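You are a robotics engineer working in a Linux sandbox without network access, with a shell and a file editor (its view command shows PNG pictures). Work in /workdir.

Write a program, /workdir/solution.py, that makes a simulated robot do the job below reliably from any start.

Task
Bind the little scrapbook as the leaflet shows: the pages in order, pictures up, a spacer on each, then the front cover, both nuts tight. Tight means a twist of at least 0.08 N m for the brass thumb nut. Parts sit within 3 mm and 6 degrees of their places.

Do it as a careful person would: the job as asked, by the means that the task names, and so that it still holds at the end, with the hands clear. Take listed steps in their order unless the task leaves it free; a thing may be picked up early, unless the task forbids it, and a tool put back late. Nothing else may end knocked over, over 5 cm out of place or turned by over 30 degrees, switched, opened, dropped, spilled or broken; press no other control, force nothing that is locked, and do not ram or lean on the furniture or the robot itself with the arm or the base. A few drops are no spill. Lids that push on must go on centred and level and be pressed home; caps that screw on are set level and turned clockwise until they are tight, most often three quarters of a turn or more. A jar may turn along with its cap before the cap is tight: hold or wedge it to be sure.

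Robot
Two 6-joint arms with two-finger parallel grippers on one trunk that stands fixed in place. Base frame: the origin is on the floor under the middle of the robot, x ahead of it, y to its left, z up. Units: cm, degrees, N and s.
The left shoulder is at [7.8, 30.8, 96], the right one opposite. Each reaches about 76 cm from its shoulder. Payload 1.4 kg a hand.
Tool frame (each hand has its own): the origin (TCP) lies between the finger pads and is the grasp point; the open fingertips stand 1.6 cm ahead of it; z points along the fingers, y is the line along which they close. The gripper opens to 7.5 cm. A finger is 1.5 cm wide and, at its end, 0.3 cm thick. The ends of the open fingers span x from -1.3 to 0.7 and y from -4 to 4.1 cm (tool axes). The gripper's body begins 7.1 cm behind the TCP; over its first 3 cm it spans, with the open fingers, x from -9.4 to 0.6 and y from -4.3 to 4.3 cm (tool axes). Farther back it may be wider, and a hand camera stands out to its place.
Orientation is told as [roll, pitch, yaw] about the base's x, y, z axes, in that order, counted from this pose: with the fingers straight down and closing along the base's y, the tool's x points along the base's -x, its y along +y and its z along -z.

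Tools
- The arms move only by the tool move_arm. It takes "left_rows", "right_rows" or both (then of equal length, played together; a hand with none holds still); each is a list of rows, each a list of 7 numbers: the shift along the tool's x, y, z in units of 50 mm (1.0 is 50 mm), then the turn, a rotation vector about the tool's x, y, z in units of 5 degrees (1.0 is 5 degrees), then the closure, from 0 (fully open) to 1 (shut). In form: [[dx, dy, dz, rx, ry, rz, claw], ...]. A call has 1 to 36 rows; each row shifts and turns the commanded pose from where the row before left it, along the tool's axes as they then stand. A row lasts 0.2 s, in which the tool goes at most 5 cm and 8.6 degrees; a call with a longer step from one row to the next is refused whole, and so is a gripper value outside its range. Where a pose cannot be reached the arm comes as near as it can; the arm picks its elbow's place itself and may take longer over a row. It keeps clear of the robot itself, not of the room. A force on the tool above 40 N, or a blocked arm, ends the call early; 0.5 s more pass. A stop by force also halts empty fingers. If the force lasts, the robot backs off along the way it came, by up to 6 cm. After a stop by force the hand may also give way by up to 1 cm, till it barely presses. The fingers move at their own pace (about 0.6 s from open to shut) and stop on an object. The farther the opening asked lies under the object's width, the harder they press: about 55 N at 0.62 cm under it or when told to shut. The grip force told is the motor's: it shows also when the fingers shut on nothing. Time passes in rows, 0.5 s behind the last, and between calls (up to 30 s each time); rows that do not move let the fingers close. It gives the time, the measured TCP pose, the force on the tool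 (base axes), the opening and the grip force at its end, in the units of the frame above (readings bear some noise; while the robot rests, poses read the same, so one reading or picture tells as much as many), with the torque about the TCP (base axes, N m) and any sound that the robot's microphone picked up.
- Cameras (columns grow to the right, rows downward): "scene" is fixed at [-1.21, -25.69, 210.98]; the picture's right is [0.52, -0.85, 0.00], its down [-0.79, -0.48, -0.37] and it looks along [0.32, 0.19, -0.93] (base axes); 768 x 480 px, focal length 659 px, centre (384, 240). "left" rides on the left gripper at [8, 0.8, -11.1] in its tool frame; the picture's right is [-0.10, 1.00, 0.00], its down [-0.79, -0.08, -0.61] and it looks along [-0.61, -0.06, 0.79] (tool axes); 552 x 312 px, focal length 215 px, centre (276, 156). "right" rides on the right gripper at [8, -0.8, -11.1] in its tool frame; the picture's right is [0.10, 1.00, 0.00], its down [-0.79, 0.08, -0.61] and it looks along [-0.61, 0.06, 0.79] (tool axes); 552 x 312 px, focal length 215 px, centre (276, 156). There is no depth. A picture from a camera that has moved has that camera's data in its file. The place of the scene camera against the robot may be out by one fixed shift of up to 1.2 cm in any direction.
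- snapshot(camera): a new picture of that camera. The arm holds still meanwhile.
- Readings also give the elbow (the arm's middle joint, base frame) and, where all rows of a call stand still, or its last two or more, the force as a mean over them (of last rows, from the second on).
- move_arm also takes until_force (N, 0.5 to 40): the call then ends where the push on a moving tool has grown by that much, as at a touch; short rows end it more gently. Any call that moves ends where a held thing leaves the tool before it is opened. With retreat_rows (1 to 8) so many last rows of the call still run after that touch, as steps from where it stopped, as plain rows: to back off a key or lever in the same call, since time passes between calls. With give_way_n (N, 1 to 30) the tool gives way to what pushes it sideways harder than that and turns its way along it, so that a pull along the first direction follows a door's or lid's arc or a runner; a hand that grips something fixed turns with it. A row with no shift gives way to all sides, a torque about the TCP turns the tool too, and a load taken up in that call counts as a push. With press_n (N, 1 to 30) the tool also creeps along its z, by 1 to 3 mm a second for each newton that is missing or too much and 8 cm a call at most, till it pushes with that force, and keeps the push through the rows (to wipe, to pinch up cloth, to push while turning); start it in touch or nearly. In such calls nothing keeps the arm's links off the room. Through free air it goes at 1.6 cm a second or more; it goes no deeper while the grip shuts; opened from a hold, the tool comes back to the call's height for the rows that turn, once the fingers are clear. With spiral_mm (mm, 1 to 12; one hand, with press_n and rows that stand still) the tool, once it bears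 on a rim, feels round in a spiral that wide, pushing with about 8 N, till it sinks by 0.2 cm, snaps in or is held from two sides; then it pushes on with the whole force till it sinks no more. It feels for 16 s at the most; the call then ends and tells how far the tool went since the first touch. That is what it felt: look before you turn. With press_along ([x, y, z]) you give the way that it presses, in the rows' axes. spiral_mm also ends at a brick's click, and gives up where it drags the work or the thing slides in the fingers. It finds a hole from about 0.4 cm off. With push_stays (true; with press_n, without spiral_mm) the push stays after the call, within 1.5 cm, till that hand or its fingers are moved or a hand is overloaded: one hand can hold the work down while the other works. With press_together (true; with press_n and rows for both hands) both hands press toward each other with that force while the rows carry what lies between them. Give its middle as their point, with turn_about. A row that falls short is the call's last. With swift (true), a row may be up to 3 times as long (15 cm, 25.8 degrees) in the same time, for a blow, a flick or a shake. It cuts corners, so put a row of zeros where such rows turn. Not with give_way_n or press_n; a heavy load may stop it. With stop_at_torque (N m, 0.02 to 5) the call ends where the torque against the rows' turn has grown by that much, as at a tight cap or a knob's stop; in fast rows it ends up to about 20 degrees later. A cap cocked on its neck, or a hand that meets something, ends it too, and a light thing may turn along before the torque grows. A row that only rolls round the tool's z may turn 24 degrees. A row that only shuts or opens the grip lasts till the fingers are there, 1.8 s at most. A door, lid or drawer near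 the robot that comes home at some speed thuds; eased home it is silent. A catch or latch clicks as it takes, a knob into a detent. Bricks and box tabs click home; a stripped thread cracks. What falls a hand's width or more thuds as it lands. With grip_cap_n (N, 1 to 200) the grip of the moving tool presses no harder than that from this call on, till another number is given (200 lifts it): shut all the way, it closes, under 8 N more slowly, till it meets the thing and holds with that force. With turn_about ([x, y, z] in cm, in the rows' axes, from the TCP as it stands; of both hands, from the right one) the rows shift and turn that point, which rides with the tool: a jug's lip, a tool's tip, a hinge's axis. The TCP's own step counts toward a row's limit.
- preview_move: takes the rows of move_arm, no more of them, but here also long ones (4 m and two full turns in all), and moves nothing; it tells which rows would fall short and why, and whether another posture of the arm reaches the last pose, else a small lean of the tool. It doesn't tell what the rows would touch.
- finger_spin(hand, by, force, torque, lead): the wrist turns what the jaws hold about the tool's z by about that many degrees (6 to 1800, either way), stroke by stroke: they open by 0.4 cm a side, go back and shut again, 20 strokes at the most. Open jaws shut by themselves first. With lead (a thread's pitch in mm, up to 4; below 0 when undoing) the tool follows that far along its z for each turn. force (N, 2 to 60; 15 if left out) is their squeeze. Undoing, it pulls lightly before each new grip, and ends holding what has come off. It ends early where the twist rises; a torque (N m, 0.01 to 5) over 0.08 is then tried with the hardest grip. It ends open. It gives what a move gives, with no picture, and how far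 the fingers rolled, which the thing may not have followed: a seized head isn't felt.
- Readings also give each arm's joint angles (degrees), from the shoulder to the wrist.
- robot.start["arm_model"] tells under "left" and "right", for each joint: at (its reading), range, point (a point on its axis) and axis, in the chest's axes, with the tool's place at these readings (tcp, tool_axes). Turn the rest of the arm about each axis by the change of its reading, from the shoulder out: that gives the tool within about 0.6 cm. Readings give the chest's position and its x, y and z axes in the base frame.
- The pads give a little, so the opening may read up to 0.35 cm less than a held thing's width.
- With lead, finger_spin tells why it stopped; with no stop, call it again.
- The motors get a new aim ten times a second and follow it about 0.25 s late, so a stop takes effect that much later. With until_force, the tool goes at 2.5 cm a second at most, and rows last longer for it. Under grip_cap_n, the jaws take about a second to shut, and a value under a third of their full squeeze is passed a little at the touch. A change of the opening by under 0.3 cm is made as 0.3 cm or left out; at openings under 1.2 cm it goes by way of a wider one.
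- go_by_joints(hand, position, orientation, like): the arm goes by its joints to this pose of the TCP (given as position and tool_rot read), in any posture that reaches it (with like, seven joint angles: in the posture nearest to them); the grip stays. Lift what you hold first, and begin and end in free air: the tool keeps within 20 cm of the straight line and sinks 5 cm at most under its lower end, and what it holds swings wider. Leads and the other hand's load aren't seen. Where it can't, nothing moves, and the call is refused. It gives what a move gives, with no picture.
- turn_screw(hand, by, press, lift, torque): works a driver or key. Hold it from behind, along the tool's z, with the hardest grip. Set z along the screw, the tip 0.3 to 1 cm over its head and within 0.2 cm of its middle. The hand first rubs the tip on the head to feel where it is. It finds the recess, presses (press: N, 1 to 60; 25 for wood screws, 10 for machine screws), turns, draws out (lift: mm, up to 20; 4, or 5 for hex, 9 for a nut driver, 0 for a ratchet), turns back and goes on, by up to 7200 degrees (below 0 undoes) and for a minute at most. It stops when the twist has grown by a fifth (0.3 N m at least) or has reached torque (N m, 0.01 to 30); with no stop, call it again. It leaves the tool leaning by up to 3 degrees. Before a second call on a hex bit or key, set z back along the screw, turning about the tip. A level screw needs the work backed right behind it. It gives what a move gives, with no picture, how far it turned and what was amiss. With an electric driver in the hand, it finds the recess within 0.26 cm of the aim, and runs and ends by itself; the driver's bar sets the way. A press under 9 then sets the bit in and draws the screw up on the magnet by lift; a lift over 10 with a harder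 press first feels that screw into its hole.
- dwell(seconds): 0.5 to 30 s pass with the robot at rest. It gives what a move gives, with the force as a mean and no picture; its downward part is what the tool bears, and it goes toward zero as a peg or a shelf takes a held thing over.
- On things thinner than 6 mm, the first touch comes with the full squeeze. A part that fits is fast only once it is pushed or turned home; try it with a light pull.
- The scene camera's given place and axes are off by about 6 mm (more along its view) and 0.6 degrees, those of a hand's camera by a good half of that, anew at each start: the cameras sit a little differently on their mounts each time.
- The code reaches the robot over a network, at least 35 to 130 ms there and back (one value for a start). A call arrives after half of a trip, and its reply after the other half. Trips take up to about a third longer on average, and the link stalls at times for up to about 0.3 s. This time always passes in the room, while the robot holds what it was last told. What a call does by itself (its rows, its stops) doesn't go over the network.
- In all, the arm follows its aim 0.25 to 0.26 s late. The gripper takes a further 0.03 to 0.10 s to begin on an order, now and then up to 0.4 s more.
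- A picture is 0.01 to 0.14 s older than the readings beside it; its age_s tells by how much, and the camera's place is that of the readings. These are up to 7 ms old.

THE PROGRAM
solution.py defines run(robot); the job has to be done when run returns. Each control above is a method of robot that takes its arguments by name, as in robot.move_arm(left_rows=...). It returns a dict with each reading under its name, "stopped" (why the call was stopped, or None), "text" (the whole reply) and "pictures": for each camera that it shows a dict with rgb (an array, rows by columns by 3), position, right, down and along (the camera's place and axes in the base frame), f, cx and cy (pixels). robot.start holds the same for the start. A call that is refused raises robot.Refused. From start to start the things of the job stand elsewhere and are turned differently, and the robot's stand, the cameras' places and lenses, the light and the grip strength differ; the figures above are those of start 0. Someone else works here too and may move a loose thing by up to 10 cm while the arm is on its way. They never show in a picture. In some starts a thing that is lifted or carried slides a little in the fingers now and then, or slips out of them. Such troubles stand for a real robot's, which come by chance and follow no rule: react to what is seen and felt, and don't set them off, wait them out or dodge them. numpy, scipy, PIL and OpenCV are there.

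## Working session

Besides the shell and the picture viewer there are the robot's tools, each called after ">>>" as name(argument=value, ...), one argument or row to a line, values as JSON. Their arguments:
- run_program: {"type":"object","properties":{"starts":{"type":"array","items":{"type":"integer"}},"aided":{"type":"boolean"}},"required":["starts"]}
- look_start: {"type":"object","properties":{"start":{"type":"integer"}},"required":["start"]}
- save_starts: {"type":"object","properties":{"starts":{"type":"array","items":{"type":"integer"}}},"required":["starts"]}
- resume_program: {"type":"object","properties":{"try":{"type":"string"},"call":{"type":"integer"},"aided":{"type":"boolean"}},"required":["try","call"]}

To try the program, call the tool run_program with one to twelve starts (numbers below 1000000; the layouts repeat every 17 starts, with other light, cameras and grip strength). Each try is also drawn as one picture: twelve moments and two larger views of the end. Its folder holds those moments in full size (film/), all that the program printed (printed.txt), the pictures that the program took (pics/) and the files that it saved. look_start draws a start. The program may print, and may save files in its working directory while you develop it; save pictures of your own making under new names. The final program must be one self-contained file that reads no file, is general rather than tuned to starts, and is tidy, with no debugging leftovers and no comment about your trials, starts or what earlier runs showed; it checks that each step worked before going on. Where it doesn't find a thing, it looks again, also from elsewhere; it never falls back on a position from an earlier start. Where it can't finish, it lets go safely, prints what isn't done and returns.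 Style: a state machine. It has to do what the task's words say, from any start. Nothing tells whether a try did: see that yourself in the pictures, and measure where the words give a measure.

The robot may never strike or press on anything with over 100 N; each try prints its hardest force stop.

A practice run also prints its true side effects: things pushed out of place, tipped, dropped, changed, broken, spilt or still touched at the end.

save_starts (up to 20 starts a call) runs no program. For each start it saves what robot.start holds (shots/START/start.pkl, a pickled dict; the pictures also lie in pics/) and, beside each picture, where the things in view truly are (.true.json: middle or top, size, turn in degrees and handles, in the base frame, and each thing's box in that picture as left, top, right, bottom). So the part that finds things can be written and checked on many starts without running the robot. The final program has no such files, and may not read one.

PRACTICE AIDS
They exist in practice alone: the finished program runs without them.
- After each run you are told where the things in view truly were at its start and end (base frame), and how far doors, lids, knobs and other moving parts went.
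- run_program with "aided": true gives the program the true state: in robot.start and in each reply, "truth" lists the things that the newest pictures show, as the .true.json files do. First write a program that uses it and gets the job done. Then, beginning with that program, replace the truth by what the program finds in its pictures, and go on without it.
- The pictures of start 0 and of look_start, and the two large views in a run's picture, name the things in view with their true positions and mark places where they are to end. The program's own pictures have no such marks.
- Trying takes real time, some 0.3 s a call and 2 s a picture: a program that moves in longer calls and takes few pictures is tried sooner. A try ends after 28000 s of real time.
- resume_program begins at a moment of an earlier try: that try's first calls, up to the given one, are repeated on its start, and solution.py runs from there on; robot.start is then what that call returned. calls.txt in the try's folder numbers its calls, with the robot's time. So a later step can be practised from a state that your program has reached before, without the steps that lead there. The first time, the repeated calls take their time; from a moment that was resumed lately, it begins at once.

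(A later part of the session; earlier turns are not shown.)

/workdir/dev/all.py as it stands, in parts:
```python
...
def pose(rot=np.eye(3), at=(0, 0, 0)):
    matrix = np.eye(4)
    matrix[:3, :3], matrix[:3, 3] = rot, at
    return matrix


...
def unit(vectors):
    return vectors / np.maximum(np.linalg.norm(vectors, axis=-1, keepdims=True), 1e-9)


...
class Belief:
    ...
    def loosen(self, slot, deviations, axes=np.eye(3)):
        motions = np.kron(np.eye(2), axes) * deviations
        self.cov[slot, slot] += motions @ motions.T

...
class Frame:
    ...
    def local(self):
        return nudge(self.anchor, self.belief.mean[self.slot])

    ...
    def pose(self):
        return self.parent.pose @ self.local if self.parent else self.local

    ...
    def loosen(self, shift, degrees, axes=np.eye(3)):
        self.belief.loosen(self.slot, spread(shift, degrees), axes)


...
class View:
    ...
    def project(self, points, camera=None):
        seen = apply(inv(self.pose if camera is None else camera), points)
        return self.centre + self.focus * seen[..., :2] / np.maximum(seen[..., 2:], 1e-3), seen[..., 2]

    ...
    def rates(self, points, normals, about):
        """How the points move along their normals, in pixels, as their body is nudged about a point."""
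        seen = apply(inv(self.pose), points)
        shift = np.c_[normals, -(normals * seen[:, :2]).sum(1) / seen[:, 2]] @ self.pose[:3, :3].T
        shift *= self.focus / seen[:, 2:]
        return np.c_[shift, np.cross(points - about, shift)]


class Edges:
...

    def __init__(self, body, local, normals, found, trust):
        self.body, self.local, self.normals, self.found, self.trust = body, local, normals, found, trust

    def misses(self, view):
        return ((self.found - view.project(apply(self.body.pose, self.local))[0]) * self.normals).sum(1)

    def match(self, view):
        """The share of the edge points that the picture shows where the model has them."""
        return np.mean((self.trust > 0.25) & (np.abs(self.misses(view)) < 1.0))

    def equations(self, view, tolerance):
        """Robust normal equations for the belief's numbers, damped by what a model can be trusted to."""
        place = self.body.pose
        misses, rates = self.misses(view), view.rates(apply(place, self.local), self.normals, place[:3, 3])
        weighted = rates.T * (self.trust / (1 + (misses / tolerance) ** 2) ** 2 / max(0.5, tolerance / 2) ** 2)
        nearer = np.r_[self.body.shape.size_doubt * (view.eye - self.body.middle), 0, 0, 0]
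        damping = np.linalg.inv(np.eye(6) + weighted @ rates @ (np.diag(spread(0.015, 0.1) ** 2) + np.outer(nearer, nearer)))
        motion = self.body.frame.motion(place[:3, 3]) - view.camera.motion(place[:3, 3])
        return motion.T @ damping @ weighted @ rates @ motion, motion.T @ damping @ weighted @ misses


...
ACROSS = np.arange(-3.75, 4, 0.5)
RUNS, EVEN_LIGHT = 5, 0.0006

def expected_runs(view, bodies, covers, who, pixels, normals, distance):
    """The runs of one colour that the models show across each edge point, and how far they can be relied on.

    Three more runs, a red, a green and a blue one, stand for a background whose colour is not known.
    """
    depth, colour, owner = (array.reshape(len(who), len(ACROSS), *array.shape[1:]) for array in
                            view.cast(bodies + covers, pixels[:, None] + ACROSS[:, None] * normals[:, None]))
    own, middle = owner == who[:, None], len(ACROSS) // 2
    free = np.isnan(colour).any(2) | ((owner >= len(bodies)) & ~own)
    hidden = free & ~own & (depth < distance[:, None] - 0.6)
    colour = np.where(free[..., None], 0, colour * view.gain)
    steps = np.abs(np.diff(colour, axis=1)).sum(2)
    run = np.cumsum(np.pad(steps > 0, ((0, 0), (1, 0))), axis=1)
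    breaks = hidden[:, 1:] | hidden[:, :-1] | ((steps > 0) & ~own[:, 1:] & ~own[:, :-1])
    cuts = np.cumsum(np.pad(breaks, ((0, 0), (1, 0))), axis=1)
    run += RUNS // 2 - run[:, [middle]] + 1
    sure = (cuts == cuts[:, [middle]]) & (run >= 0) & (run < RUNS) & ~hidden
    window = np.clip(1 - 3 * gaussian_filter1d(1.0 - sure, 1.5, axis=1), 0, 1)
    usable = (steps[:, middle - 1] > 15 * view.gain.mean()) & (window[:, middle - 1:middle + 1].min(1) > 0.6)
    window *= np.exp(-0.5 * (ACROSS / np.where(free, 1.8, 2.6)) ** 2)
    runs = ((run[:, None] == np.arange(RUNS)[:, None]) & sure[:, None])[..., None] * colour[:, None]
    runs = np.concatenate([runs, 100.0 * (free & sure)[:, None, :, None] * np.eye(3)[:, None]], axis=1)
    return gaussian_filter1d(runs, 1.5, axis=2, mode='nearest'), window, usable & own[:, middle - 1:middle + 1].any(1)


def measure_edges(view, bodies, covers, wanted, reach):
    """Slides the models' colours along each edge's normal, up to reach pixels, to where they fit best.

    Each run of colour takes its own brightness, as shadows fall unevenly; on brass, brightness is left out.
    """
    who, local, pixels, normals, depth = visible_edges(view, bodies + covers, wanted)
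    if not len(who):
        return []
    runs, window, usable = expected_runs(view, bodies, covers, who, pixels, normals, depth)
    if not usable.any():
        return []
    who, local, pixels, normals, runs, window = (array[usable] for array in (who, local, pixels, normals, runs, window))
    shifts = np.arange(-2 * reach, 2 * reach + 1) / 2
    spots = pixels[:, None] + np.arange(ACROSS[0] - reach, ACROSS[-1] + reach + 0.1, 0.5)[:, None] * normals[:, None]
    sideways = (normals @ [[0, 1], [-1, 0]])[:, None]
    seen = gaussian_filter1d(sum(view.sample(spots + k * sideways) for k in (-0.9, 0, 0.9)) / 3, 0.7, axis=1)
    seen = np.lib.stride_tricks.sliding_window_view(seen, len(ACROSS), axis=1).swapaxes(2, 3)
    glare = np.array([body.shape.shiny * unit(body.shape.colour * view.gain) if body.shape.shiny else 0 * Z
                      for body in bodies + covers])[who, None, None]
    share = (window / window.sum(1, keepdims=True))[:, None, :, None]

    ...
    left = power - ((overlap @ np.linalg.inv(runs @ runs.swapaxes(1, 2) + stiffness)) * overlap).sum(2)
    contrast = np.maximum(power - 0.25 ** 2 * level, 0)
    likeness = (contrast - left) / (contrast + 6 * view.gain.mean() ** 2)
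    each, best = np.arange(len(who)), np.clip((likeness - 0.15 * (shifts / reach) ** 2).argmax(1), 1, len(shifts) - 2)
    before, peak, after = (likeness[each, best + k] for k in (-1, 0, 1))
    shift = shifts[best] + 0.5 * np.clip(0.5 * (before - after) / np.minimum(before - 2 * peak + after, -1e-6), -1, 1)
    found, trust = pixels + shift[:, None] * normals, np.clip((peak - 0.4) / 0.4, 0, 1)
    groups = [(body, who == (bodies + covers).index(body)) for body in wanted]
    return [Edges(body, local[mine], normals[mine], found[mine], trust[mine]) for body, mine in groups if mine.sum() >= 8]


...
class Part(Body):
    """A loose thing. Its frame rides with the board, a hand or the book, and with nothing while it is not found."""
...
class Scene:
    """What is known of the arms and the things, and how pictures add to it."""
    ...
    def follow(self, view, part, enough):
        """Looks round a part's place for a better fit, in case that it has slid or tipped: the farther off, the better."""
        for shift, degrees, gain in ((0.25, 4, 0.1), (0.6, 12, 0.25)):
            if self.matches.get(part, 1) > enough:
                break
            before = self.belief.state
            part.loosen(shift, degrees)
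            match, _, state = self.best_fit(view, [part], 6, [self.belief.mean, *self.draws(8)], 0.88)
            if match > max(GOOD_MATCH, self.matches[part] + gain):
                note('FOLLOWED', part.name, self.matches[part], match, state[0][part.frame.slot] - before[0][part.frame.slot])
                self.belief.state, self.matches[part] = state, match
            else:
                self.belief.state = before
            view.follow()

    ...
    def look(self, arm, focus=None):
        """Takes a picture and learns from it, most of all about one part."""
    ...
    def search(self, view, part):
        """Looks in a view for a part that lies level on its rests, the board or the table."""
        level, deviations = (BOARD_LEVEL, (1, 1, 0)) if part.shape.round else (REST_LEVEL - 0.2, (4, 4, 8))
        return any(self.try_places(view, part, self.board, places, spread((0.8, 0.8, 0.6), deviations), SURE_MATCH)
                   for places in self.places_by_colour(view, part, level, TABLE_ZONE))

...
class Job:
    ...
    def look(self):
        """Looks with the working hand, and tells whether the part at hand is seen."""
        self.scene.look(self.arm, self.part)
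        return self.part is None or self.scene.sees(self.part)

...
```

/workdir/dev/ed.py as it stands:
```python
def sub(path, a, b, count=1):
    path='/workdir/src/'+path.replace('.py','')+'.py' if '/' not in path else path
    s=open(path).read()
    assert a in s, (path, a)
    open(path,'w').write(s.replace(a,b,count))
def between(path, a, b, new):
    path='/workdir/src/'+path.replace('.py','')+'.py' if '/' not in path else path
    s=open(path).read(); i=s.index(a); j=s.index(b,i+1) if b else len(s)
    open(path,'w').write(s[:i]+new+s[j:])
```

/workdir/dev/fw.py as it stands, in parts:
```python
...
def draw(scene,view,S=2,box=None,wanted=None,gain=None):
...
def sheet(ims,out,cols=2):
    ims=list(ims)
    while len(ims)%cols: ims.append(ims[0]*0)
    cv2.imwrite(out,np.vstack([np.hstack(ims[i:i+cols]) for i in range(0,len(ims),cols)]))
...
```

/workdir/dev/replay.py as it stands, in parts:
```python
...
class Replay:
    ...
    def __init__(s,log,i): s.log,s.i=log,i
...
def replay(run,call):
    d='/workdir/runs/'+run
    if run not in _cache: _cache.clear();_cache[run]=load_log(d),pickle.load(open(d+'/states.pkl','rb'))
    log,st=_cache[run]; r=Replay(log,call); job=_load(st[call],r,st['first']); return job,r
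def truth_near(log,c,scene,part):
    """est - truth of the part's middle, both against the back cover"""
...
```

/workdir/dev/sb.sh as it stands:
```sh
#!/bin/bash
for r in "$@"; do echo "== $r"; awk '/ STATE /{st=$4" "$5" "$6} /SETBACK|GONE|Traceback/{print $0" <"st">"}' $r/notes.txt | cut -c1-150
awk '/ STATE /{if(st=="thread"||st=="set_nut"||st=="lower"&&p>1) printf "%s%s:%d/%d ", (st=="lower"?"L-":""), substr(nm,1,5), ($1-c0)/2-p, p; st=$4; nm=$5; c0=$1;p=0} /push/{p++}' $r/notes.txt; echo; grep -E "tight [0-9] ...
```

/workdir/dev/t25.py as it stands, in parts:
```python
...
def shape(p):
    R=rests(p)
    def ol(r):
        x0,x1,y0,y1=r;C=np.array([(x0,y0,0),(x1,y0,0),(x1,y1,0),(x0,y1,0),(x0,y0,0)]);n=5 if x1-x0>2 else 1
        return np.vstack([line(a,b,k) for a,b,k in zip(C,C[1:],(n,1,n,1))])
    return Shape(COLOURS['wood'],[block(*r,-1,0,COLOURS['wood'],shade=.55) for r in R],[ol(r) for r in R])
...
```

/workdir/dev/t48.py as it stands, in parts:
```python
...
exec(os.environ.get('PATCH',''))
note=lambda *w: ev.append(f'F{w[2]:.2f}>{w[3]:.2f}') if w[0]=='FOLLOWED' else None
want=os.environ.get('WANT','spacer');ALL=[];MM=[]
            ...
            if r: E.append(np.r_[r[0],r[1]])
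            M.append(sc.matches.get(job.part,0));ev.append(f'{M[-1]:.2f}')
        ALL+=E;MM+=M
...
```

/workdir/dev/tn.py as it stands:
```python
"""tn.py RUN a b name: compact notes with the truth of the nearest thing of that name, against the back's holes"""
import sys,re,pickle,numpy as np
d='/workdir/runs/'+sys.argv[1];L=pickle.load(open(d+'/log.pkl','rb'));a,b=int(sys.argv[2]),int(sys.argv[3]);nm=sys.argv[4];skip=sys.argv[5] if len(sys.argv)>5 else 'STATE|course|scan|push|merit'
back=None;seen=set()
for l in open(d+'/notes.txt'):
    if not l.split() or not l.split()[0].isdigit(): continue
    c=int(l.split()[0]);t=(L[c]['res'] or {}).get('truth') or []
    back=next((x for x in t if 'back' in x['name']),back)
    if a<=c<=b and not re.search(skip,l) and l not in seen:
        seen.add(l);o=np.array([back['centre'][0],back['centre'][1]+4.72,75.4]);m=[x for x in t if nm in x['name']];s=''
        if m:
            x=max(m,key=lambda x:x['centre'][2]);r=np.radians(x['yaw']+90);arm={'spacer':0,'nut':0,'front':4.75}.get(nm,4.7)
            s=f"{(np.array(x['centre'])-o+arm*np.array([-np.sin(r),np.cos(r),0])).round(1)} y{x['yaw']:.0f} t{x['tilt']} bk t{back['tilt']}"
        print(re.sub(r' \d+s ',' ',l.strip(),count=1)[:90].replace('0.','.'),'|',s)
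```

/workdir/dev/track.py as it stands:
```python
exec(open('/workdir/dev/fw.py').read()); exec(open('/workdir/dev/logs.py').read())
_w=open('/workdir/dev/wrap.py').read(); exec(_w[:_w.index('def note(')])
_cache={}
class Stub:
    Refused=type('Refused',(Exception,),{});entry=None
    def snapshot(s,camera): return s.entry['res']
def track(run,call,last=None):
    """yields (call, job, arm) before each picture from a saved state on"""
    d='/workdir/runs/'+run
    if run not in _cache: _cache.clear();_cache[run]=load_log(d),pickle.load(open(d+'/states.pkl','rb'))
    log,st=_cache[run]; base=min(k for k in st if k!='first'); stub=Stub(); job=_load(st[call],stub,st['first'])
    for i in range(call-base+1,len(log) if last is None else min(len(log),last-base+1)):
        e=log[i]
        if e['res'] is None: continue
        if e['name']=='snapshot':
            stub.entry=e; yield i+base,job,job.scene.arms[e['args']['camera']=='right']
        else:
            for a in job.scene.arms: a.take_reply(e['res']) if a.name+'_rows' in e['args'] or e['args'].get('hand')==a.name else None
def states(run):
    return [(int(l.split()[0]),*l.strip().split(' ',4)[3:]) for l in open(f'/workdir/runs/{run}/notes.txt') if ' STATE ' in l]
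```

```bash
cd /workdir && cat dev/logs.py && nproc && python3 - <<'E'
exec(open('/workdir/dev/ed.py').read())
sub('d_vision','''    def __init__(self, body, local, normals, found, trust):
        self.body, self.local, self.normals, self.found, self.trust = body, local, normals, found, trust
''','''    def __init__(self, body, local, normals, found, trust, crease):
        self.body, self.local, self.normals, self.found, self.trust, self.crease = body, local, normals, found, trust, crease
''')
sub('d_vision','''        """The share of the edge points that the picture shows where the model has them."""
        return np.mean((self.trust > 0.25) & (np.abs(self.misses(view)) < 1.0))
''','''        """The share of the edge points that the picture shows where the model has them. A crease may not show at all."""
        return np.average((self.trust > 0.25) & (np.abs(self.misses(view)) < 1.0), weights=np.where(self.crease, CREASE, 1))
''')
sub('d_vision','''    return gaussian_filter1d(runs, 1.5, axis=2, mode='nearest'), window, usable & own[:, middle - 1:middle + 1].any(1)
''','''    crease = own[:, middle - 1:middle + 1].all(1) & (np.abs(unit(colour[:, middle - 1]) - unit(colour[:, middle])).sum(1) < 1e-6)
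    return gaussian_filter1d(runs, 1.5, axis=2, mode='nearest'), window, crease, usable & own[:, middle - 1:middle + 1].any(1)
''')
sub('d_vision','runs, window, usable = expected_runs(','runs, window, crease, usable = expected_runs(')
sub('d_vision','''    who, local, pixels, normals, runs, window = (array[usable] for array in (who, local, pixels, normals, runs, window))
''','''    who, local, pixels, normals, runs, window, crease = (
        array[usable] for array in (who, local, pixels, normals, runs, window, crease))
''')
sub('d_vision','found[mine], trust[mine])','found[mine], trust[mine], crease[mine])')
sub('d_vision','RUNS, EVEN_LIGHT = 5, 0.0006','RUNS, EVEN_LIGHT, CREASE = 5, 0.0006, 1')
E
cat > dev/t55.py <<'E'
"""t55.py: edges of a held spacer at the true pose, by kind"""
exec(open('/workdir/dev/replay.py').read())
Scene.follow=lambda *a:None
ims=[]
for run,k,last in (('032_start200031',71,76),('032_start200047',None,86),('032_start200036',None,82),('031_start200034',None,64)):
    k=k or max(kk for kk,s,_ in states(run) if s=='carry' and kk<last)
    for c,job,arm in track(run,k,last):
        sc=job.scene;v=sc.look(arm,job.part)
        e=measure_edges(v,sc.bodies,sc.covers,[job.part],2)[0];ok=(e.trust>.25)&(abs(e.misses(v))<1);hole=(abs(e.local[:,1])<.5)&(abs(e.local[:,0])<2.5)
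        print(run[-6:],c,round(sc.matches[job.part],2),truth_near(_cache[run][0],c,sc,job.part),{n:f'{ok[m].sum()}/{(e.trust>.25)[m].sum()}/{m.sum()}' for n,m in dict(crease=e.crease&~hole,holecrease=e.crease&hole,hole=~e.crease&hole,rest=~e.crease&~hole).items()})
    u=v.project(job.part.middle)[0].astype(int);ims.append(draw(sc,v,7,(u[0]-62,u[1]-28,u[0]+62,u[1]+28),[job.part],gain=2.2/v.gain.mean()))
sheet(ims,'/workdir/v/a.png',2)
E
export OMP_NUM_THREADS=1 OPENBLAS_NUM_THREADS=1; python3 dev/t55.py
```

```text
import pickle,cv2
def load_log(run_dir):
    log=pickle.load(open(f'{run_dir}/log.pkl','rb'))
    for e in log:
        for p in ((e['res'] or {}).get('pictures') or {}).values():
            if p['rgb'].ndim<3: p['rgb']=cv2.imdecode(p['rgb'],1)
    return log
2
200031 74 0.6 (array([ 0.07,  0.03, -0.  ]), np.float64(0.1010760400376578)) {'crease': '2/14/16', 'holecrease': '6/15/15', 'hole': '2/5/5', 'rest': '35/36/37'}
200031 76 0.81 (array([0.06, 0.01, 0.04]), np.float64(2.2869185158685887)) {'crease': '16/16/16', 'holecrease': '8/16/16', 'hole': '3/4/4', 'rest': '32/35/37'}
200047 78 0.79 (array([0.09, 0.06, 0.01]), np.float64(0.6474972833232711)) {'crease': '16/16/16', 'holecrease': '5/15/16', 'hole': '2/4/4', 'rest': '36/37/38'}
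200047 80 0.7 (array([ 0.01,  0.14, -0.01]), np.float64(0.3349924694988915)) {'crease': '9/16/16', 'holecrease': '7/14/16', 'hole': '1/1/2', 'rest': '34/37/39'}
200047 82 0.68 (array([ 0.07,  0.03, -0.03]), np.float64(0.1274193974182074)) {'crease': '7/15/16', 'holecrease': '7/16/16', 'hole': '2/4/4', 'rest': '35/38/39'}
200047 84 0.65 (array([ 0.05, -0.07, -0.08]), np.float64(-0.7581097712348592)) {'crease': '5/15/16', 'holecrease': '7/16/16', 'hole': '1/4/4', 'rest': '36/37/39'}
200047 86 0.59 (array([ 0.01, -0.05, -0.03]), np.float64(-0.6764403381657029)) {'crease': '7/14/16', 'holecrease': '4/16/16', 'hole': '1/4/4', 'rest': '30/36/36'}
200036 72 0.89 (array([-0.02,  0.04,  0.01]), np.float64(0.06882074971946306)) {'crease': '15/15/16', 'holecrease': '9/13/13', 'hole': '6/7/7', 'rest': '35/37/37'}
200036 74 0.9 (array([-0.08,  0.03, -0.06]), np.float64(0.15869782879442917)) {'crease': '14/16/16', 'holecrease': '13/13/13', 'hole': '7/7/7', 'rest': '23/24/27'}
200036 76 0.9 (array([-0.05,  0.08, -0.08]), np.float64(-0.08642092684756497)) {'crease': '13/13/16', 'holecrease': '11/13/13', 'hole': '7/7/7', 'rest': '34/37/37'}
200036 78 0.7 (array([-0.02,  0.06,  0.  ]), np.float64(0.16517698182824536)) {'crease': '12/14/16', 'holecrease': '12/13/13', 'hole': '7/7/7', 'rest': '20/34/37'}
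200036 80 0.82 (array([-0.02,  0.01, -0.02]), np.float64(0.13046112686045697)) {'crease': '12/13/16', 'holecrease': '13/13/13', 'hole': '7/7/7', 'rest': '20/22/26'}
200036 82 0.65 (array([-0.09,  0.06, -0.05]), np.float64(0.1866583502036261)) {'crease': '10/11/16', 'holecrease': '6/6/6', 'hole': '3/7/7', 'rest': '22/29/32'}
200034 60 0.79 (array([-0.01, -0.03, -0.1 ]), np.float64(0.7210439659901808)) {'crease': '16/16/16', 'holecrease': '5/15/15', 'hole': '0/5/5', 'rest': '34/34/36'}
200034 62 0.82 (array([ 0.01, -0.05, -0.11]), np.float64(-1.1347163683965165)) {'crease': '15/16/16', 'holecrease': '12/15/15', 'hole': '0/3/3', 'rest': '24/24/27'}
200034 64 0.54 (array([-0.04, -0.04, -0.06]), np.float64(-1.184895109458136)) {'crease': '8/12/16', 'holecrease': '5/14/15', 'hole': '2/5/5', 'rest': '23/32/36'}
```

View /workdir/v/a.png

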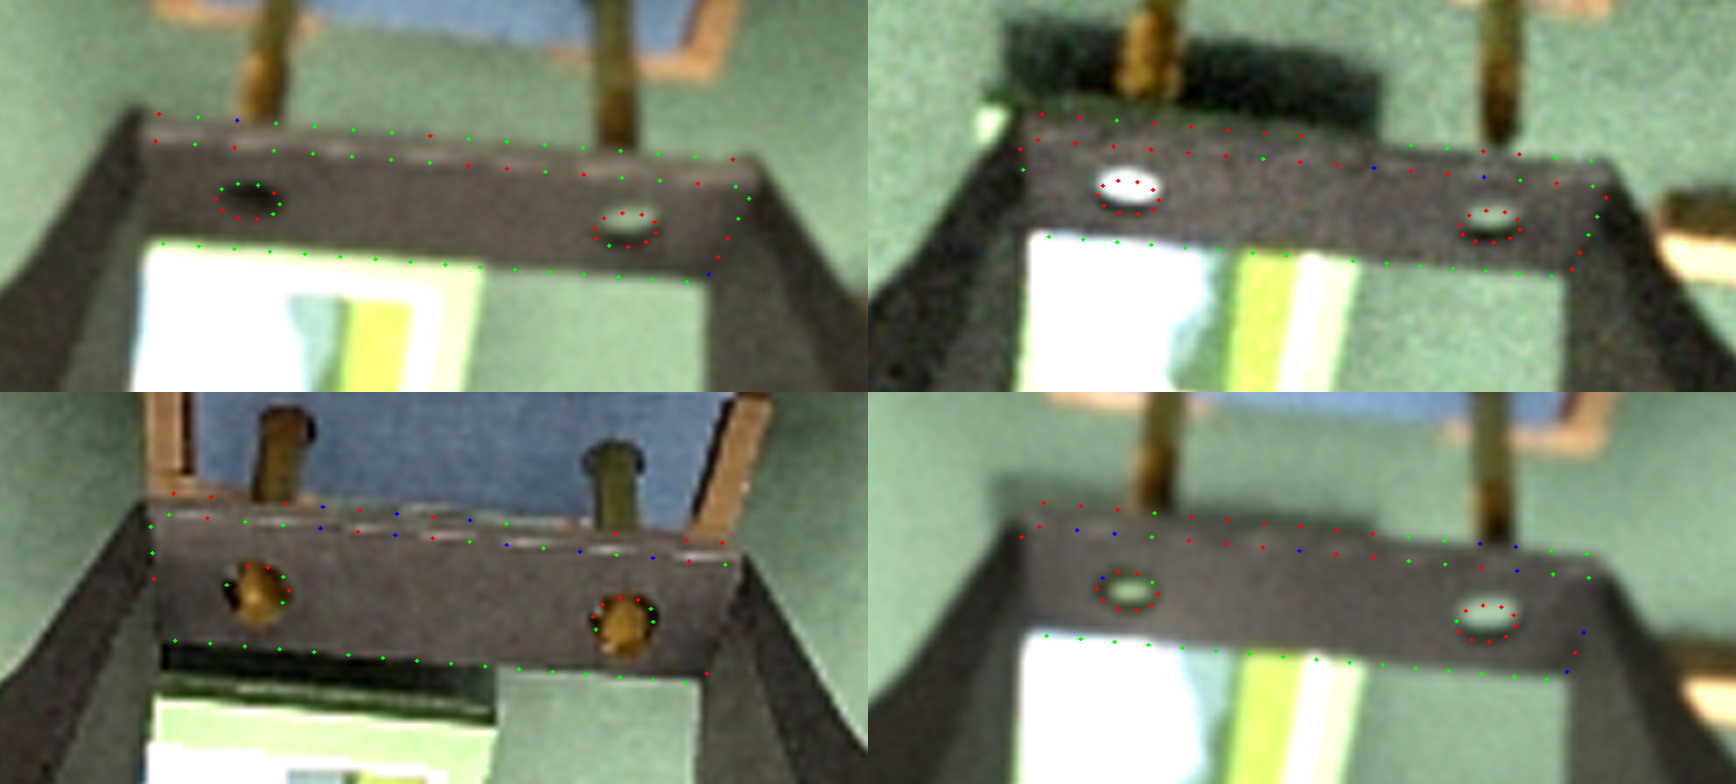

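```bash
cd /workdir && python3 - <<'E'
exec(open('/workdir/dev/ed.py').read())
sub('d_vision','weights=np.where(self.crease, CREASE, 1))','weights=np.where(self.crease, CREASE if self.body.shape.thickness and not self.body.shape.round else 1, 1))')
sub('d_vision','weighted = rates.T * (self.trust / ','weighted = rates.T * (self.trust * np.where(self.crease, CREASE2 if self.body.shape.thickness and not self.body.shape.round else 1, 1) / ')
sub('d_vision','RUNS, EVEN_LIGHT, CREASE = 5, 0.0006, 1','RUNS, EVEN_LIGHT, CREASE, CREASE2 = 5, 0.0006, 1, 1')
E
cat > dev/t56.py <<'E'
"""t56.py RUNS: tracking of held flat parts, from before the pick's grip on"""
import os,re
exec(open('/workdir/dev/replay.py').read())
exec(os.environ.get('PATCH',''))
note=lambda *w: ev.append(f'F{w[2]:.2f}>{w[3]:.2f}') if w[0]=='FOLLOWED' else None
want=os.environ.get('WANT','spacer');ALL=[];MM=[];NF=0;out=[]
for run in sys.argv[1:]:
    S=states(run)
    for i,(k,s,nm) in enumerate(S):
        if s!='carry' or S[i-1][1]!='pick' or not re.search(want,nm) or (run=='032_start200031' and k>330): continue
        last=[kk for kk,ss,_ in S[i+1:] if ss not in('thread','carry')][0];ev=[];E=[];M=[]
        for c,job,arm in track(run,k,min(last,k+20)):
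            sc=job.scene;log=_cache[run][0]
            if not E: exec(os.environ.get('EACH',''))
            if len(log[c-1]['args'].get(arm.name+'_rows',[]))==4: job.part.loosen(.02,2)
            sc.look(arm,job.part)
            r=truth_near(log,c,sc,job.part)
            if r: E.append(np.r_[r[0],r[1]])
            M.append(sc.matches.get(job.part,0));ev.append(f'{M[-1]:.2f}')
        E=np.array(E);ALL+=list(E[1:]);MM+=M;NF+=sum(e[0]=='F' for e in ev)
        out.append(f"{run[:3]}_{run[-2:]} {k} {np.mean(E[1:],0).round(2)} "+' '.join(ev).replace('0.','.')[:110])
open('/workdir/v/t56_'+os.environ.get('TAG','')+'.txt','w').write('\n'.join(out)+'\n')
ALL=np.array(ALL);print(os.environ.get('TAG'),'mean',ALL.mean(0).round(3),'sd',ALL.std(0).round(3),'match',np.percentile(MM,[0,2,5,25,50]).round(2),'follows',NF,'bad',(np.abs(ALL[:,1])>.17).mean().round(3))
E
export OMP_NUM_THREADS=1 OPENBLAS_NUM_THREADS=1; R=$(ls runs | grep -E '^0(29|30|31|32)' | grep -v 031_start200031)
time ( (TAG=base python3 dev/t56.py $R) & (TAG=c2 PATCH="CREASE=.2" python3 dev/t56.py $R); wait)
```

```text
c2 mean [ 0.02  0.   -0.   -0.24] sd [0.08 0.07 0.12 2.27] match [0.5  0.66 0.71 0.82 0.89] follows 18 bad 0.014
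base mean [ 0.02  0.01 -0.01 -0.33] sd [0.08 0.08 0.13 2.17] match [0.57 0.65 0.69 0.8  0.86] follows 25 bad 0.044
real	2m47.049s
user	5m23.135s
sys	0m1.569s
```

```bash
cd /workdir && grep -E "F\." v/t56_c2.txt | cut -c1-140; awk '{s=$0; gsub(/[\[\]]/," ",s); split(s,a," "); if (a[4]>.12||a[4]<-.12||a[5]>.15||a[5]<-.15) print}' v/t56_c2.txt | cut -c1-120
```

```text
029_22 119 [ 0.04 -0.03 -0.    0.3 ] .93 .73 .75 F.26>.83 .83 .70 F.55>.73 .73 .85
029_22 194 [ 0.02 -0.05  0.08 -0.78] F.17>.97 .97 .87 .86 .72 .77 .88
029_23 213 [-0.08  0.14  0.63 -7.14] F.16>.68 .68 F.46>.65 .65 .52 .53 .50 .75 .73 .53 F.57>.74 .74
030_34 295 [-0.02  0.01 -0.02  3.05] F.26>.85 .85 F.51>.77 .77 .80 .84
030_38 58 [-0.01 -0.01  0.01 -2.43] .84 .92 .99 F.17>.97 .97 .92
030_38 134 [0.02 0.08 0.07 5.68] F.49>.94 .94 .82 F.19>.82 .82 .82
031_34 124 [-0.01 -0.   -0.01 -1.39] F.23>.98 .98 .90 .85
031_34 273 [ 0.04 -0.04  0.03 -0.51] .78 .85 .69 F.10>.82 .82 .77 .73 .69 F.57>.78 .78
031_35 141 [ 0.07 -0.04  0.03  0.26] F.17>.94 .94 .95 .78 .92
032_36 69 [-0.05  0.02 -0.03  0.97] .92 .91 .92 .64 .82 F.59>.90 .90
032_36 161 [ 0.03  0.04 -0.05  1.16] .94 .67 .81 F.60>.81 .81 .77 .85
032_47 301 [-0.07  0.15 -0.06 -0.06] F.18>.88 .88 .89 .88 .82 .75
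029_23 213 [-0.08  0.14  0.63 -7.14] F.16>.68 .68 F.46>.65 .65 .52 .53 .50 .75 .73 .53 F.57>.74 .74
029_23 367 [ 0.3  -0.06 -0.23 -8.67] .93 .83 .83 .84 .76 .89 .82 .82 .79
029_29 246 [-0.18  0.17 -0.82 -1.99] 1.00 1.00 .89
032_47 301 [-0.07  0.15 -0.06 -0.06] F.18>.88 .88 .89 .88 .82 .75
```

```bash
cd /workdir && cat > v/p1.py <<'E'
CREASE=.2
def _loosen(self, shift, degrees):
    degrees = degrees * (0.2 if self.shape.round else 1 if self.shape.long else ROT)
    if self.held:
        self.frame.loosen(0, np.multiply(degrees, (0.15, 1, 0.15)))
        self.frame.loosen(np.multiply(shift, (SIDE, SIDE, 1)), 0, self.frame.parent.pose[:3, :3].T)
    elif self.level_known:
        self.frame.loosen((shift, shift, 0), (0, 0, degrees))
    else:
        self.frame.loosen(shift, degrees)
Part.loosen=_loosen
E
export OMP_NUM_THREADS=1 OPENBLAS_NUM_THREADS=1; R=$(ls runs | grep -E '^0(29|30|31|32)' | grep -v 031_start200031); P="exec(open('v/p1.py').read());"
(TAG=g PATCH="$P ROT=1;SIDE=.25" python3 dev/t56.py $R; TAG=grs PATCH="$P ROT=.4;SIDE=.25" EACH="job.part.shape.size_doubt=.03" python3 dev/t56.py $R;) & (TAG=gr PATCH="$P ROT=.4;SIDE=.25" python3 dev/t56.py $R; TAG=grc PATCH="$P ROT=.4;SIDE=.25;CREASE2=.3" python3 dev/t56.py $R;); wait
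for t in base c2 g gr grs grc; do echo $t; grep -E "^(029_22 119|029_22 194|029_23 213|029_23 367|030_34 295|030_38 58|030_38 134|031_34 124|031_34 273|031_35 141|032_47 301|032_31 71)" v/t56_$t.txt | cut -d']' -f1 | cut -d'[' -f2 | awk '{printf "%s,%s,%.0f  ", $2,$3,$4}' | sed 's/0\././g'; echo; done
```

```text
g mean [ 0.02  0.   -0.02 -0.23] sd [0.08 0.07 0.09 2.2 ] match [0.61 0.68 0.72 0.82 0.89] follows 17 bad 0.008
gr mean [ 0.01  0.   -0.02 -0.44] sd [0.1  0.07 0.09 2.13] match [0.58 0.67 0.71 0.83 0.89] follows 11 bad 0.014
grc mean [ 0.01  0.   -0.03 -0.41] sd [0.09 0.09 0.09 2.18] match [0.6  0.67 0.73 0.83 0.89] follows 12 bad 0.025
grs mean [ 0.01 -0.01 -0.02 -0.55] sd [0.09 0.06 0.09 2.17] match [0.56 0.69 0.73 0.83 0.89] follows 12 bad 0.003
base
-.01,-.,2  -.05,.08,-1  .12,.61,-8  -.06,-.23,-9  .01,-.02,3  -.01,.01,-2  .02,-.01,-0  -.,-.01,-1  -.04,.03,-1  -.03,.03,0  .31,-.25,0  .15,-.06,-0  
c2
-.03,-.,0  -.05,.08,-1  .14,.63,-7  -.06,-.23,-9  .01,-.02,3  -.01,.01,-2  .08,.07,6  -.,-.01,-1  -.04,.03,-1  -.04,.03,0  .02,-.01,2  .15,-.06,-0  
g
-.02,.04,2  .02,.01,-1  .14,-.32,-7  -.06,-.23,-9  .02,-.05,2  -.02,.,-2  .01,.09,5  .01,-.,-1  -.03,.03,-1  -.03,.03,0  .01,-.01,2  .06,.01,0  
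gr
-.01,.02,1  .04,-.01,-1  .17,-.29,-8  -.06,-.23,-9  .02,-.01,4  -.03,.,-2  -.01,.01,-0  .01,-.01,-1  -.03,.02,-1  -.03,.03,0  .01,-.01,2  .06,.01,0  
grs
-.01,.02,1  -.01,.03,-1  -.05,-.26,-8  -.07,-.22,-9  .03,-.02,4  -.03,.,-2  .02,-.01,-0  .03,.01,-1  -.04,.03,-1  -.04,.04,0  -.,.,2  .04,.03,0  
grc
-.,-.,1  .03,-.01,-1  .39,-.33,-8  -.07,-.22,-8  .04,-.04,3  -.03,-.01,-2  .02,-.01,-0  -.,-.01,-2  -.02,.02,-0  -.04,.04,0  .,-.01,2  .06,.02,0  
```

```bash
cd /workdir && export OMP_NUM_THREADS=1 OPENBLAS_NUM_THREADS=1 WANT='page|front'; R=$(ls runs | grep -E '^0(29|30|31|32)' | grep -v 031_start200031); P="exec(open('v/p1.py').read());"
(TAG=pbase python3 dev/t56.py $R; TAG=pc PATCH="CREASE=.2" python3 dev/t56.py $R;) & (TAG=pg PATCH="$P ROT=.4;SIDE=.25" python3 dev/t56.py $R; TAG=pgs PATCH="$P ROT=.4;SIDE=.25" EACH="job.part.shape.size_doubt=.03" python3 dev/t56.py $R;); wait; for t in pbase pgs; do echo $t; awk '{s=$0; gsub(/[\[\]]/," ",s); split(s,a," "); if (a[4]>.15||a[4]<-.15||a[5]>.15||a[5]<-.15||/F\./) print}' v/t56_$t.txt | cut -c1-110; done
```

```text
pbase mean [ 0.01 -0.02  0.03  0.05] sd [0.09 0.07 0.07 0.58] match [0.82 0.85 0.87 0.94 0.97] follows 2 bad 0.012
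pg mean [ 0.01 -0.01  0.03  0.07] sd [0.09 0.06 0.07 0.6 ] match [0.78 0.85 0.88 0.95 0.97] follows 2 bad 0.004
pc mean [ 0.01 -0.02  0.03  0.05] sd [0.09 0.07 0.07 0.58] match [0.78 0.86 0.88 0.94 0.97] follows 2 bad 0.012
pgs mean [ 0.01 -0.    0.05  0.2 ] sd [0.09 0.06 0.08 0.73] match [0.73 0.85 0.88 0.95 0.97] follows 4 bad 0.002
pbase
029_23 440 [ 0.27  0.15 -0.11 -3.4 ] F.59>.95 .95 .94 .95 .93 .88 .87
029_29 153 [0.06 0.03 0.17 0.34] .96 .98 .96 .95
029_29 301 [-0.17  0.15 -0.61 -0.96] .94 .95 .95 .94
030_34 27 [ 0.02 -0.01  0.17  1.33] .95 .97 .97 .97 .93
031_35 169 [ 0.01 -0.04  0.02  0.22] F.44>.90 .90 .94 .95 .94
032_47 436 [0.12 0.06 0.17 0.84] .98 1.00 1.00 1.00 1.00 .92
pgs
029_23 285 [-0.02 -0.01  0.04  0.26] .97 .99 .99 .98 .73 F.62>.99 .99 .99 .99 .98
029_23 440 [ 0.27  0.01 -0.06 -3.27] F.36>.92 .92 .97 .96 .96 .94 .94
029_29 29 [ 0.02 -0.01  0.2   1.53] .99 .96 .96 .98 1.00 .97 1.00 1.00 .96
029_29 93 [0.   0.04 0.19 1.88] .93 .97 .99 1.00 1.00 .95
029_29 153 [0.06 0.04 0.21 0.94] .94 .97 .96 .89
029_29 209 [0.08 0.01 0.23 2.5 ] .97 .98 .99 .96
029_29 301 [-0.17  0.13 -0.6  -0.95] .92 .96 .93 .95
029_32 330 [ 0.01 -0.    0.17  1.76] .93 .98 .95 1.00 .99
030_34 27 [0.03 0.02 0.24 2.14] .97 .99 1.00 .97 1.00
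030_34 269 [-0.09  0.03  0.2   2.2 ] 1.00 1.00 1.00 1.00 .99
031_33 305 [0.06 0.02 0.17 1.48] 1.00 1.00 1.00 .95
031_35 31 [-0.01 -0.05  0.01  0.17] F.40>.95 .95 .91 .91 .92 .93 .92 .90
031_35 169 [ 0.01 -0.02  0.02  0.27] F.42>.85 .85 .95 .95 .93
032_37 605 [0.02 0.04 0.17 1.16] .98 1.00 1.00 1.00 1.00 1.00 1.00 1.00 .87
032_46 27 [ 0.03 -0.01  0.26  2.34] .99 .97 .99 .98
032_47 436 [0.11 0.06 0.17 0.81] .96 1.00 1.00 1.00 1.00 .91
numpy/_core/fromnumeric.py:3860: RuntimeWarning: Mean of empty slice.
  return _methods._mean(a, axis=axis, dtype=dtype,
numpy/_core/_methods.py:144: RuntimeWarning: invalid value encountered in scalar divide
  ret = ret.dtype.type(ret / rcount)
numpy/_core/fromnumeric.py:3860: RuntimeWarning: Mean of empty slice.
  return _methods._mean(a, axis=axis, dtype=dtype,
numpy/_core/_methods.py:144: RuntimeWarning: invalid value encountered in scalar divide
  ret = ret.dtype.type(ret / rcount)
numpy/_core/fromnumeric.py:3860: RuntimeWarning: Mean of empty slice.
  return _methods._mean(a, axis=axis, dtype=dtype,
numpy/_core/_methods.py:144: RuntimeWarning: invalid value encountered in scalar divide
  ret = ret.dtype.type(ret / rcount)
numpy/_core/fromnumeric.py:3860: RuntimeWarning: Mean of empty slice.
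  return _methods._mean(a, axis=axis, dtype=dtype,
numpy/_core/_methods.py:144: RuntimeWarning: invalid value encountered in scalar divide
  ret = ret.dtype.type(ret / rcount)
```

```bash
cd /workdir && dev/sb.sh runs/032_start200037 runs/032_start200036 runs/032_start200046 runs/032_start200047; python3 dev/tn.py 032_start200036 104 142 yellow
```

```text
== runs/032_start200037
254 399s SETBACK the green page does not go on the posts <thread green page>
333 510s SETBACK the green page does not go on the posts <thread green page>
424 627s SETBACK the green page does not go on the posts <thread green page>
584 872s SETBACK the front cover does not lie as it seemed to <pick front cover>
blue:3/2 space:5/2 yello:5/3 space:10/3 green:24/11 green:24/12 green:24/18 green:3/1 space:3/1 pink:9/4 space:3/1 front:7/1 nut:3/1 nut:3/1 
tight 21;tight 16;tight 1;pinch 5.71;
== runs/032_start200036
119 182s SETBACK the yellow page does not lie on the stack <check_seat yellow page>
138 218s SETBACK the fingers did not close on the yellow page <pick yellow page>
309 465s SETBACK the spacer does not lie on the stack <check_seat spacer >
413 617s SETBACK the nut does not come over its post <set_nut nut >
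468 698s SETBACK the nut does not come over its post <set_nut nut >
blue:7/2 space:4/1 yello:3/1 space:3/2 green:4/1 space:4/1 pink:3/2 space:2/1 front:3/1 nut:24/0 nut:24/0 nut:4/1 nut:4/1 
tight 13;tight 13;tight 1;pinch 5.74;
== runs/032_start200046
111 162s SETBACK the yellow page does not lie on the stack <check_seat yellow page>
130 192s SETBACK the fingers did not close on the yellow page <pick yellow page>
477 781s SETBACK the nut does not lie as it seemed to <pick nut >
516 849s SETBACK the nut does not lie as it seemed to <pick nut >
blue:2/1 space:5/1 yello:5/2 space:6/3 green:5/2 space:9/3 pink:3/1 space:1/2 front:6/1 nut:6/1 nut:4/1 
tight 13;tight 13;tight 1;pinch 5.74;
== runs/032_start200047
91 163s SETBACK the spacer is not seen in the hand <thread spacer >
191 296s SETBACK the yellow page does not lie on the stack <check_seat yellow page>
317 476s SETBACK the spacer does not lie on the stack <check_seat spacer >
337 501s SETBACK the spacer does not lie on the stack <check_seat spacer >
354 524s SETBACK the fingers did not close on the spacer <pick spacer >
495 730s SETBACK the nut has not caught its thread <start_thread nut >
blue:8/3 space:4/0 space:1/0 space:2/0 space:2/0 space:2/0 space:5/0 space:1/0 space:1/0 space:2/2 yello:4/3 space:5/3 green:4/1 space:3/1 pink:4/2 space:3/1 front:4/1 nut:4/4 nut:4/1 nut:9/1 
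tight 18;tight 16;tight 1;pinch 5.78;
108 holes [-.16 -.06 4.16] .19 .98 -.80 | [-0.1 -0.   4.7] y-90 t5 bk t0
110 holes [.12 .14 3.68] .19 .99 .00 | [0.1 0.2 4.2] y-89 t5 bk t0
112 holes [-.01 .05 3.96] .20 .98 .10 | [0.  0.1 4.5] y-90 t5 bk t0
114 holes [.09 -.00 2.73] .19 .97 2.10 | [ 0.1 -0.   3.3] y-90 t5 bk t0
116 FOLLOWED yellow page .59 .99 [-.05 .00 -.09 .04 .12 -.02] | [ 0.1 -0.   2.6] y-89 t3 bk t0
119 FOLLOWED yellow page .40 .75 [.35 -.77 1.10 .05 .04 -.03] | [ 0.  -0.   2.1] y-89 t9 bk t0
119 holes [.35 -.77 2.00] .14 .75 -1.00 | [ 0.  -0.   2.1] y-89 t9 bk t0
119 SETBACK the yellow page does not lie on the stack | [ 0.  -0.   2.1] y-89 t9 bk t0
126 FOUND yellow page 1.00 [.18 .09 2.34 8.03 -.96 .27] 8.04 20 | [ 0.  -0.   2.1] y-89 t9 bk t0
126 holes [.18 .09 2.34] .06 1.00 -.70 | [ 0.  -0.   2.1] y-89 t9 bk t0
127 grip left carry [-.00 .77 1.34 104.11 104.11 -37.87] 5.60 7.50 | [ 0.  -0.   2.1] y-89 t9 bk t0
130 FOLLOWED yellow page .67 .95 [-.03 -.00 .18 .02 .00 .01] | [ 0.  -0.   2.1] y-89 t9 bk t0
132 hover [.27 .22 .07] .97 | [ 0.  -0.   2.1] y-89 t9 bk t0
134 hover [-.06 .14 -.12] .99 | [ 0.  -0.   2.1] y-89 t9 bk t0
136 down [-.06 .10 -.06] .98 | [ 0.  -0.   2.1] y-89 t9 bk t0
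138 shut 4.03 9.70 [.09 .04 2.63 9.11 .01 .83] .48 | [ 0.  -0.   1.2] y-88 t0 bk t0
138 SETBACK the fingers did not close on the yellow page | [ 0.  -0.   1.2] y-88 t0 bk t0
```

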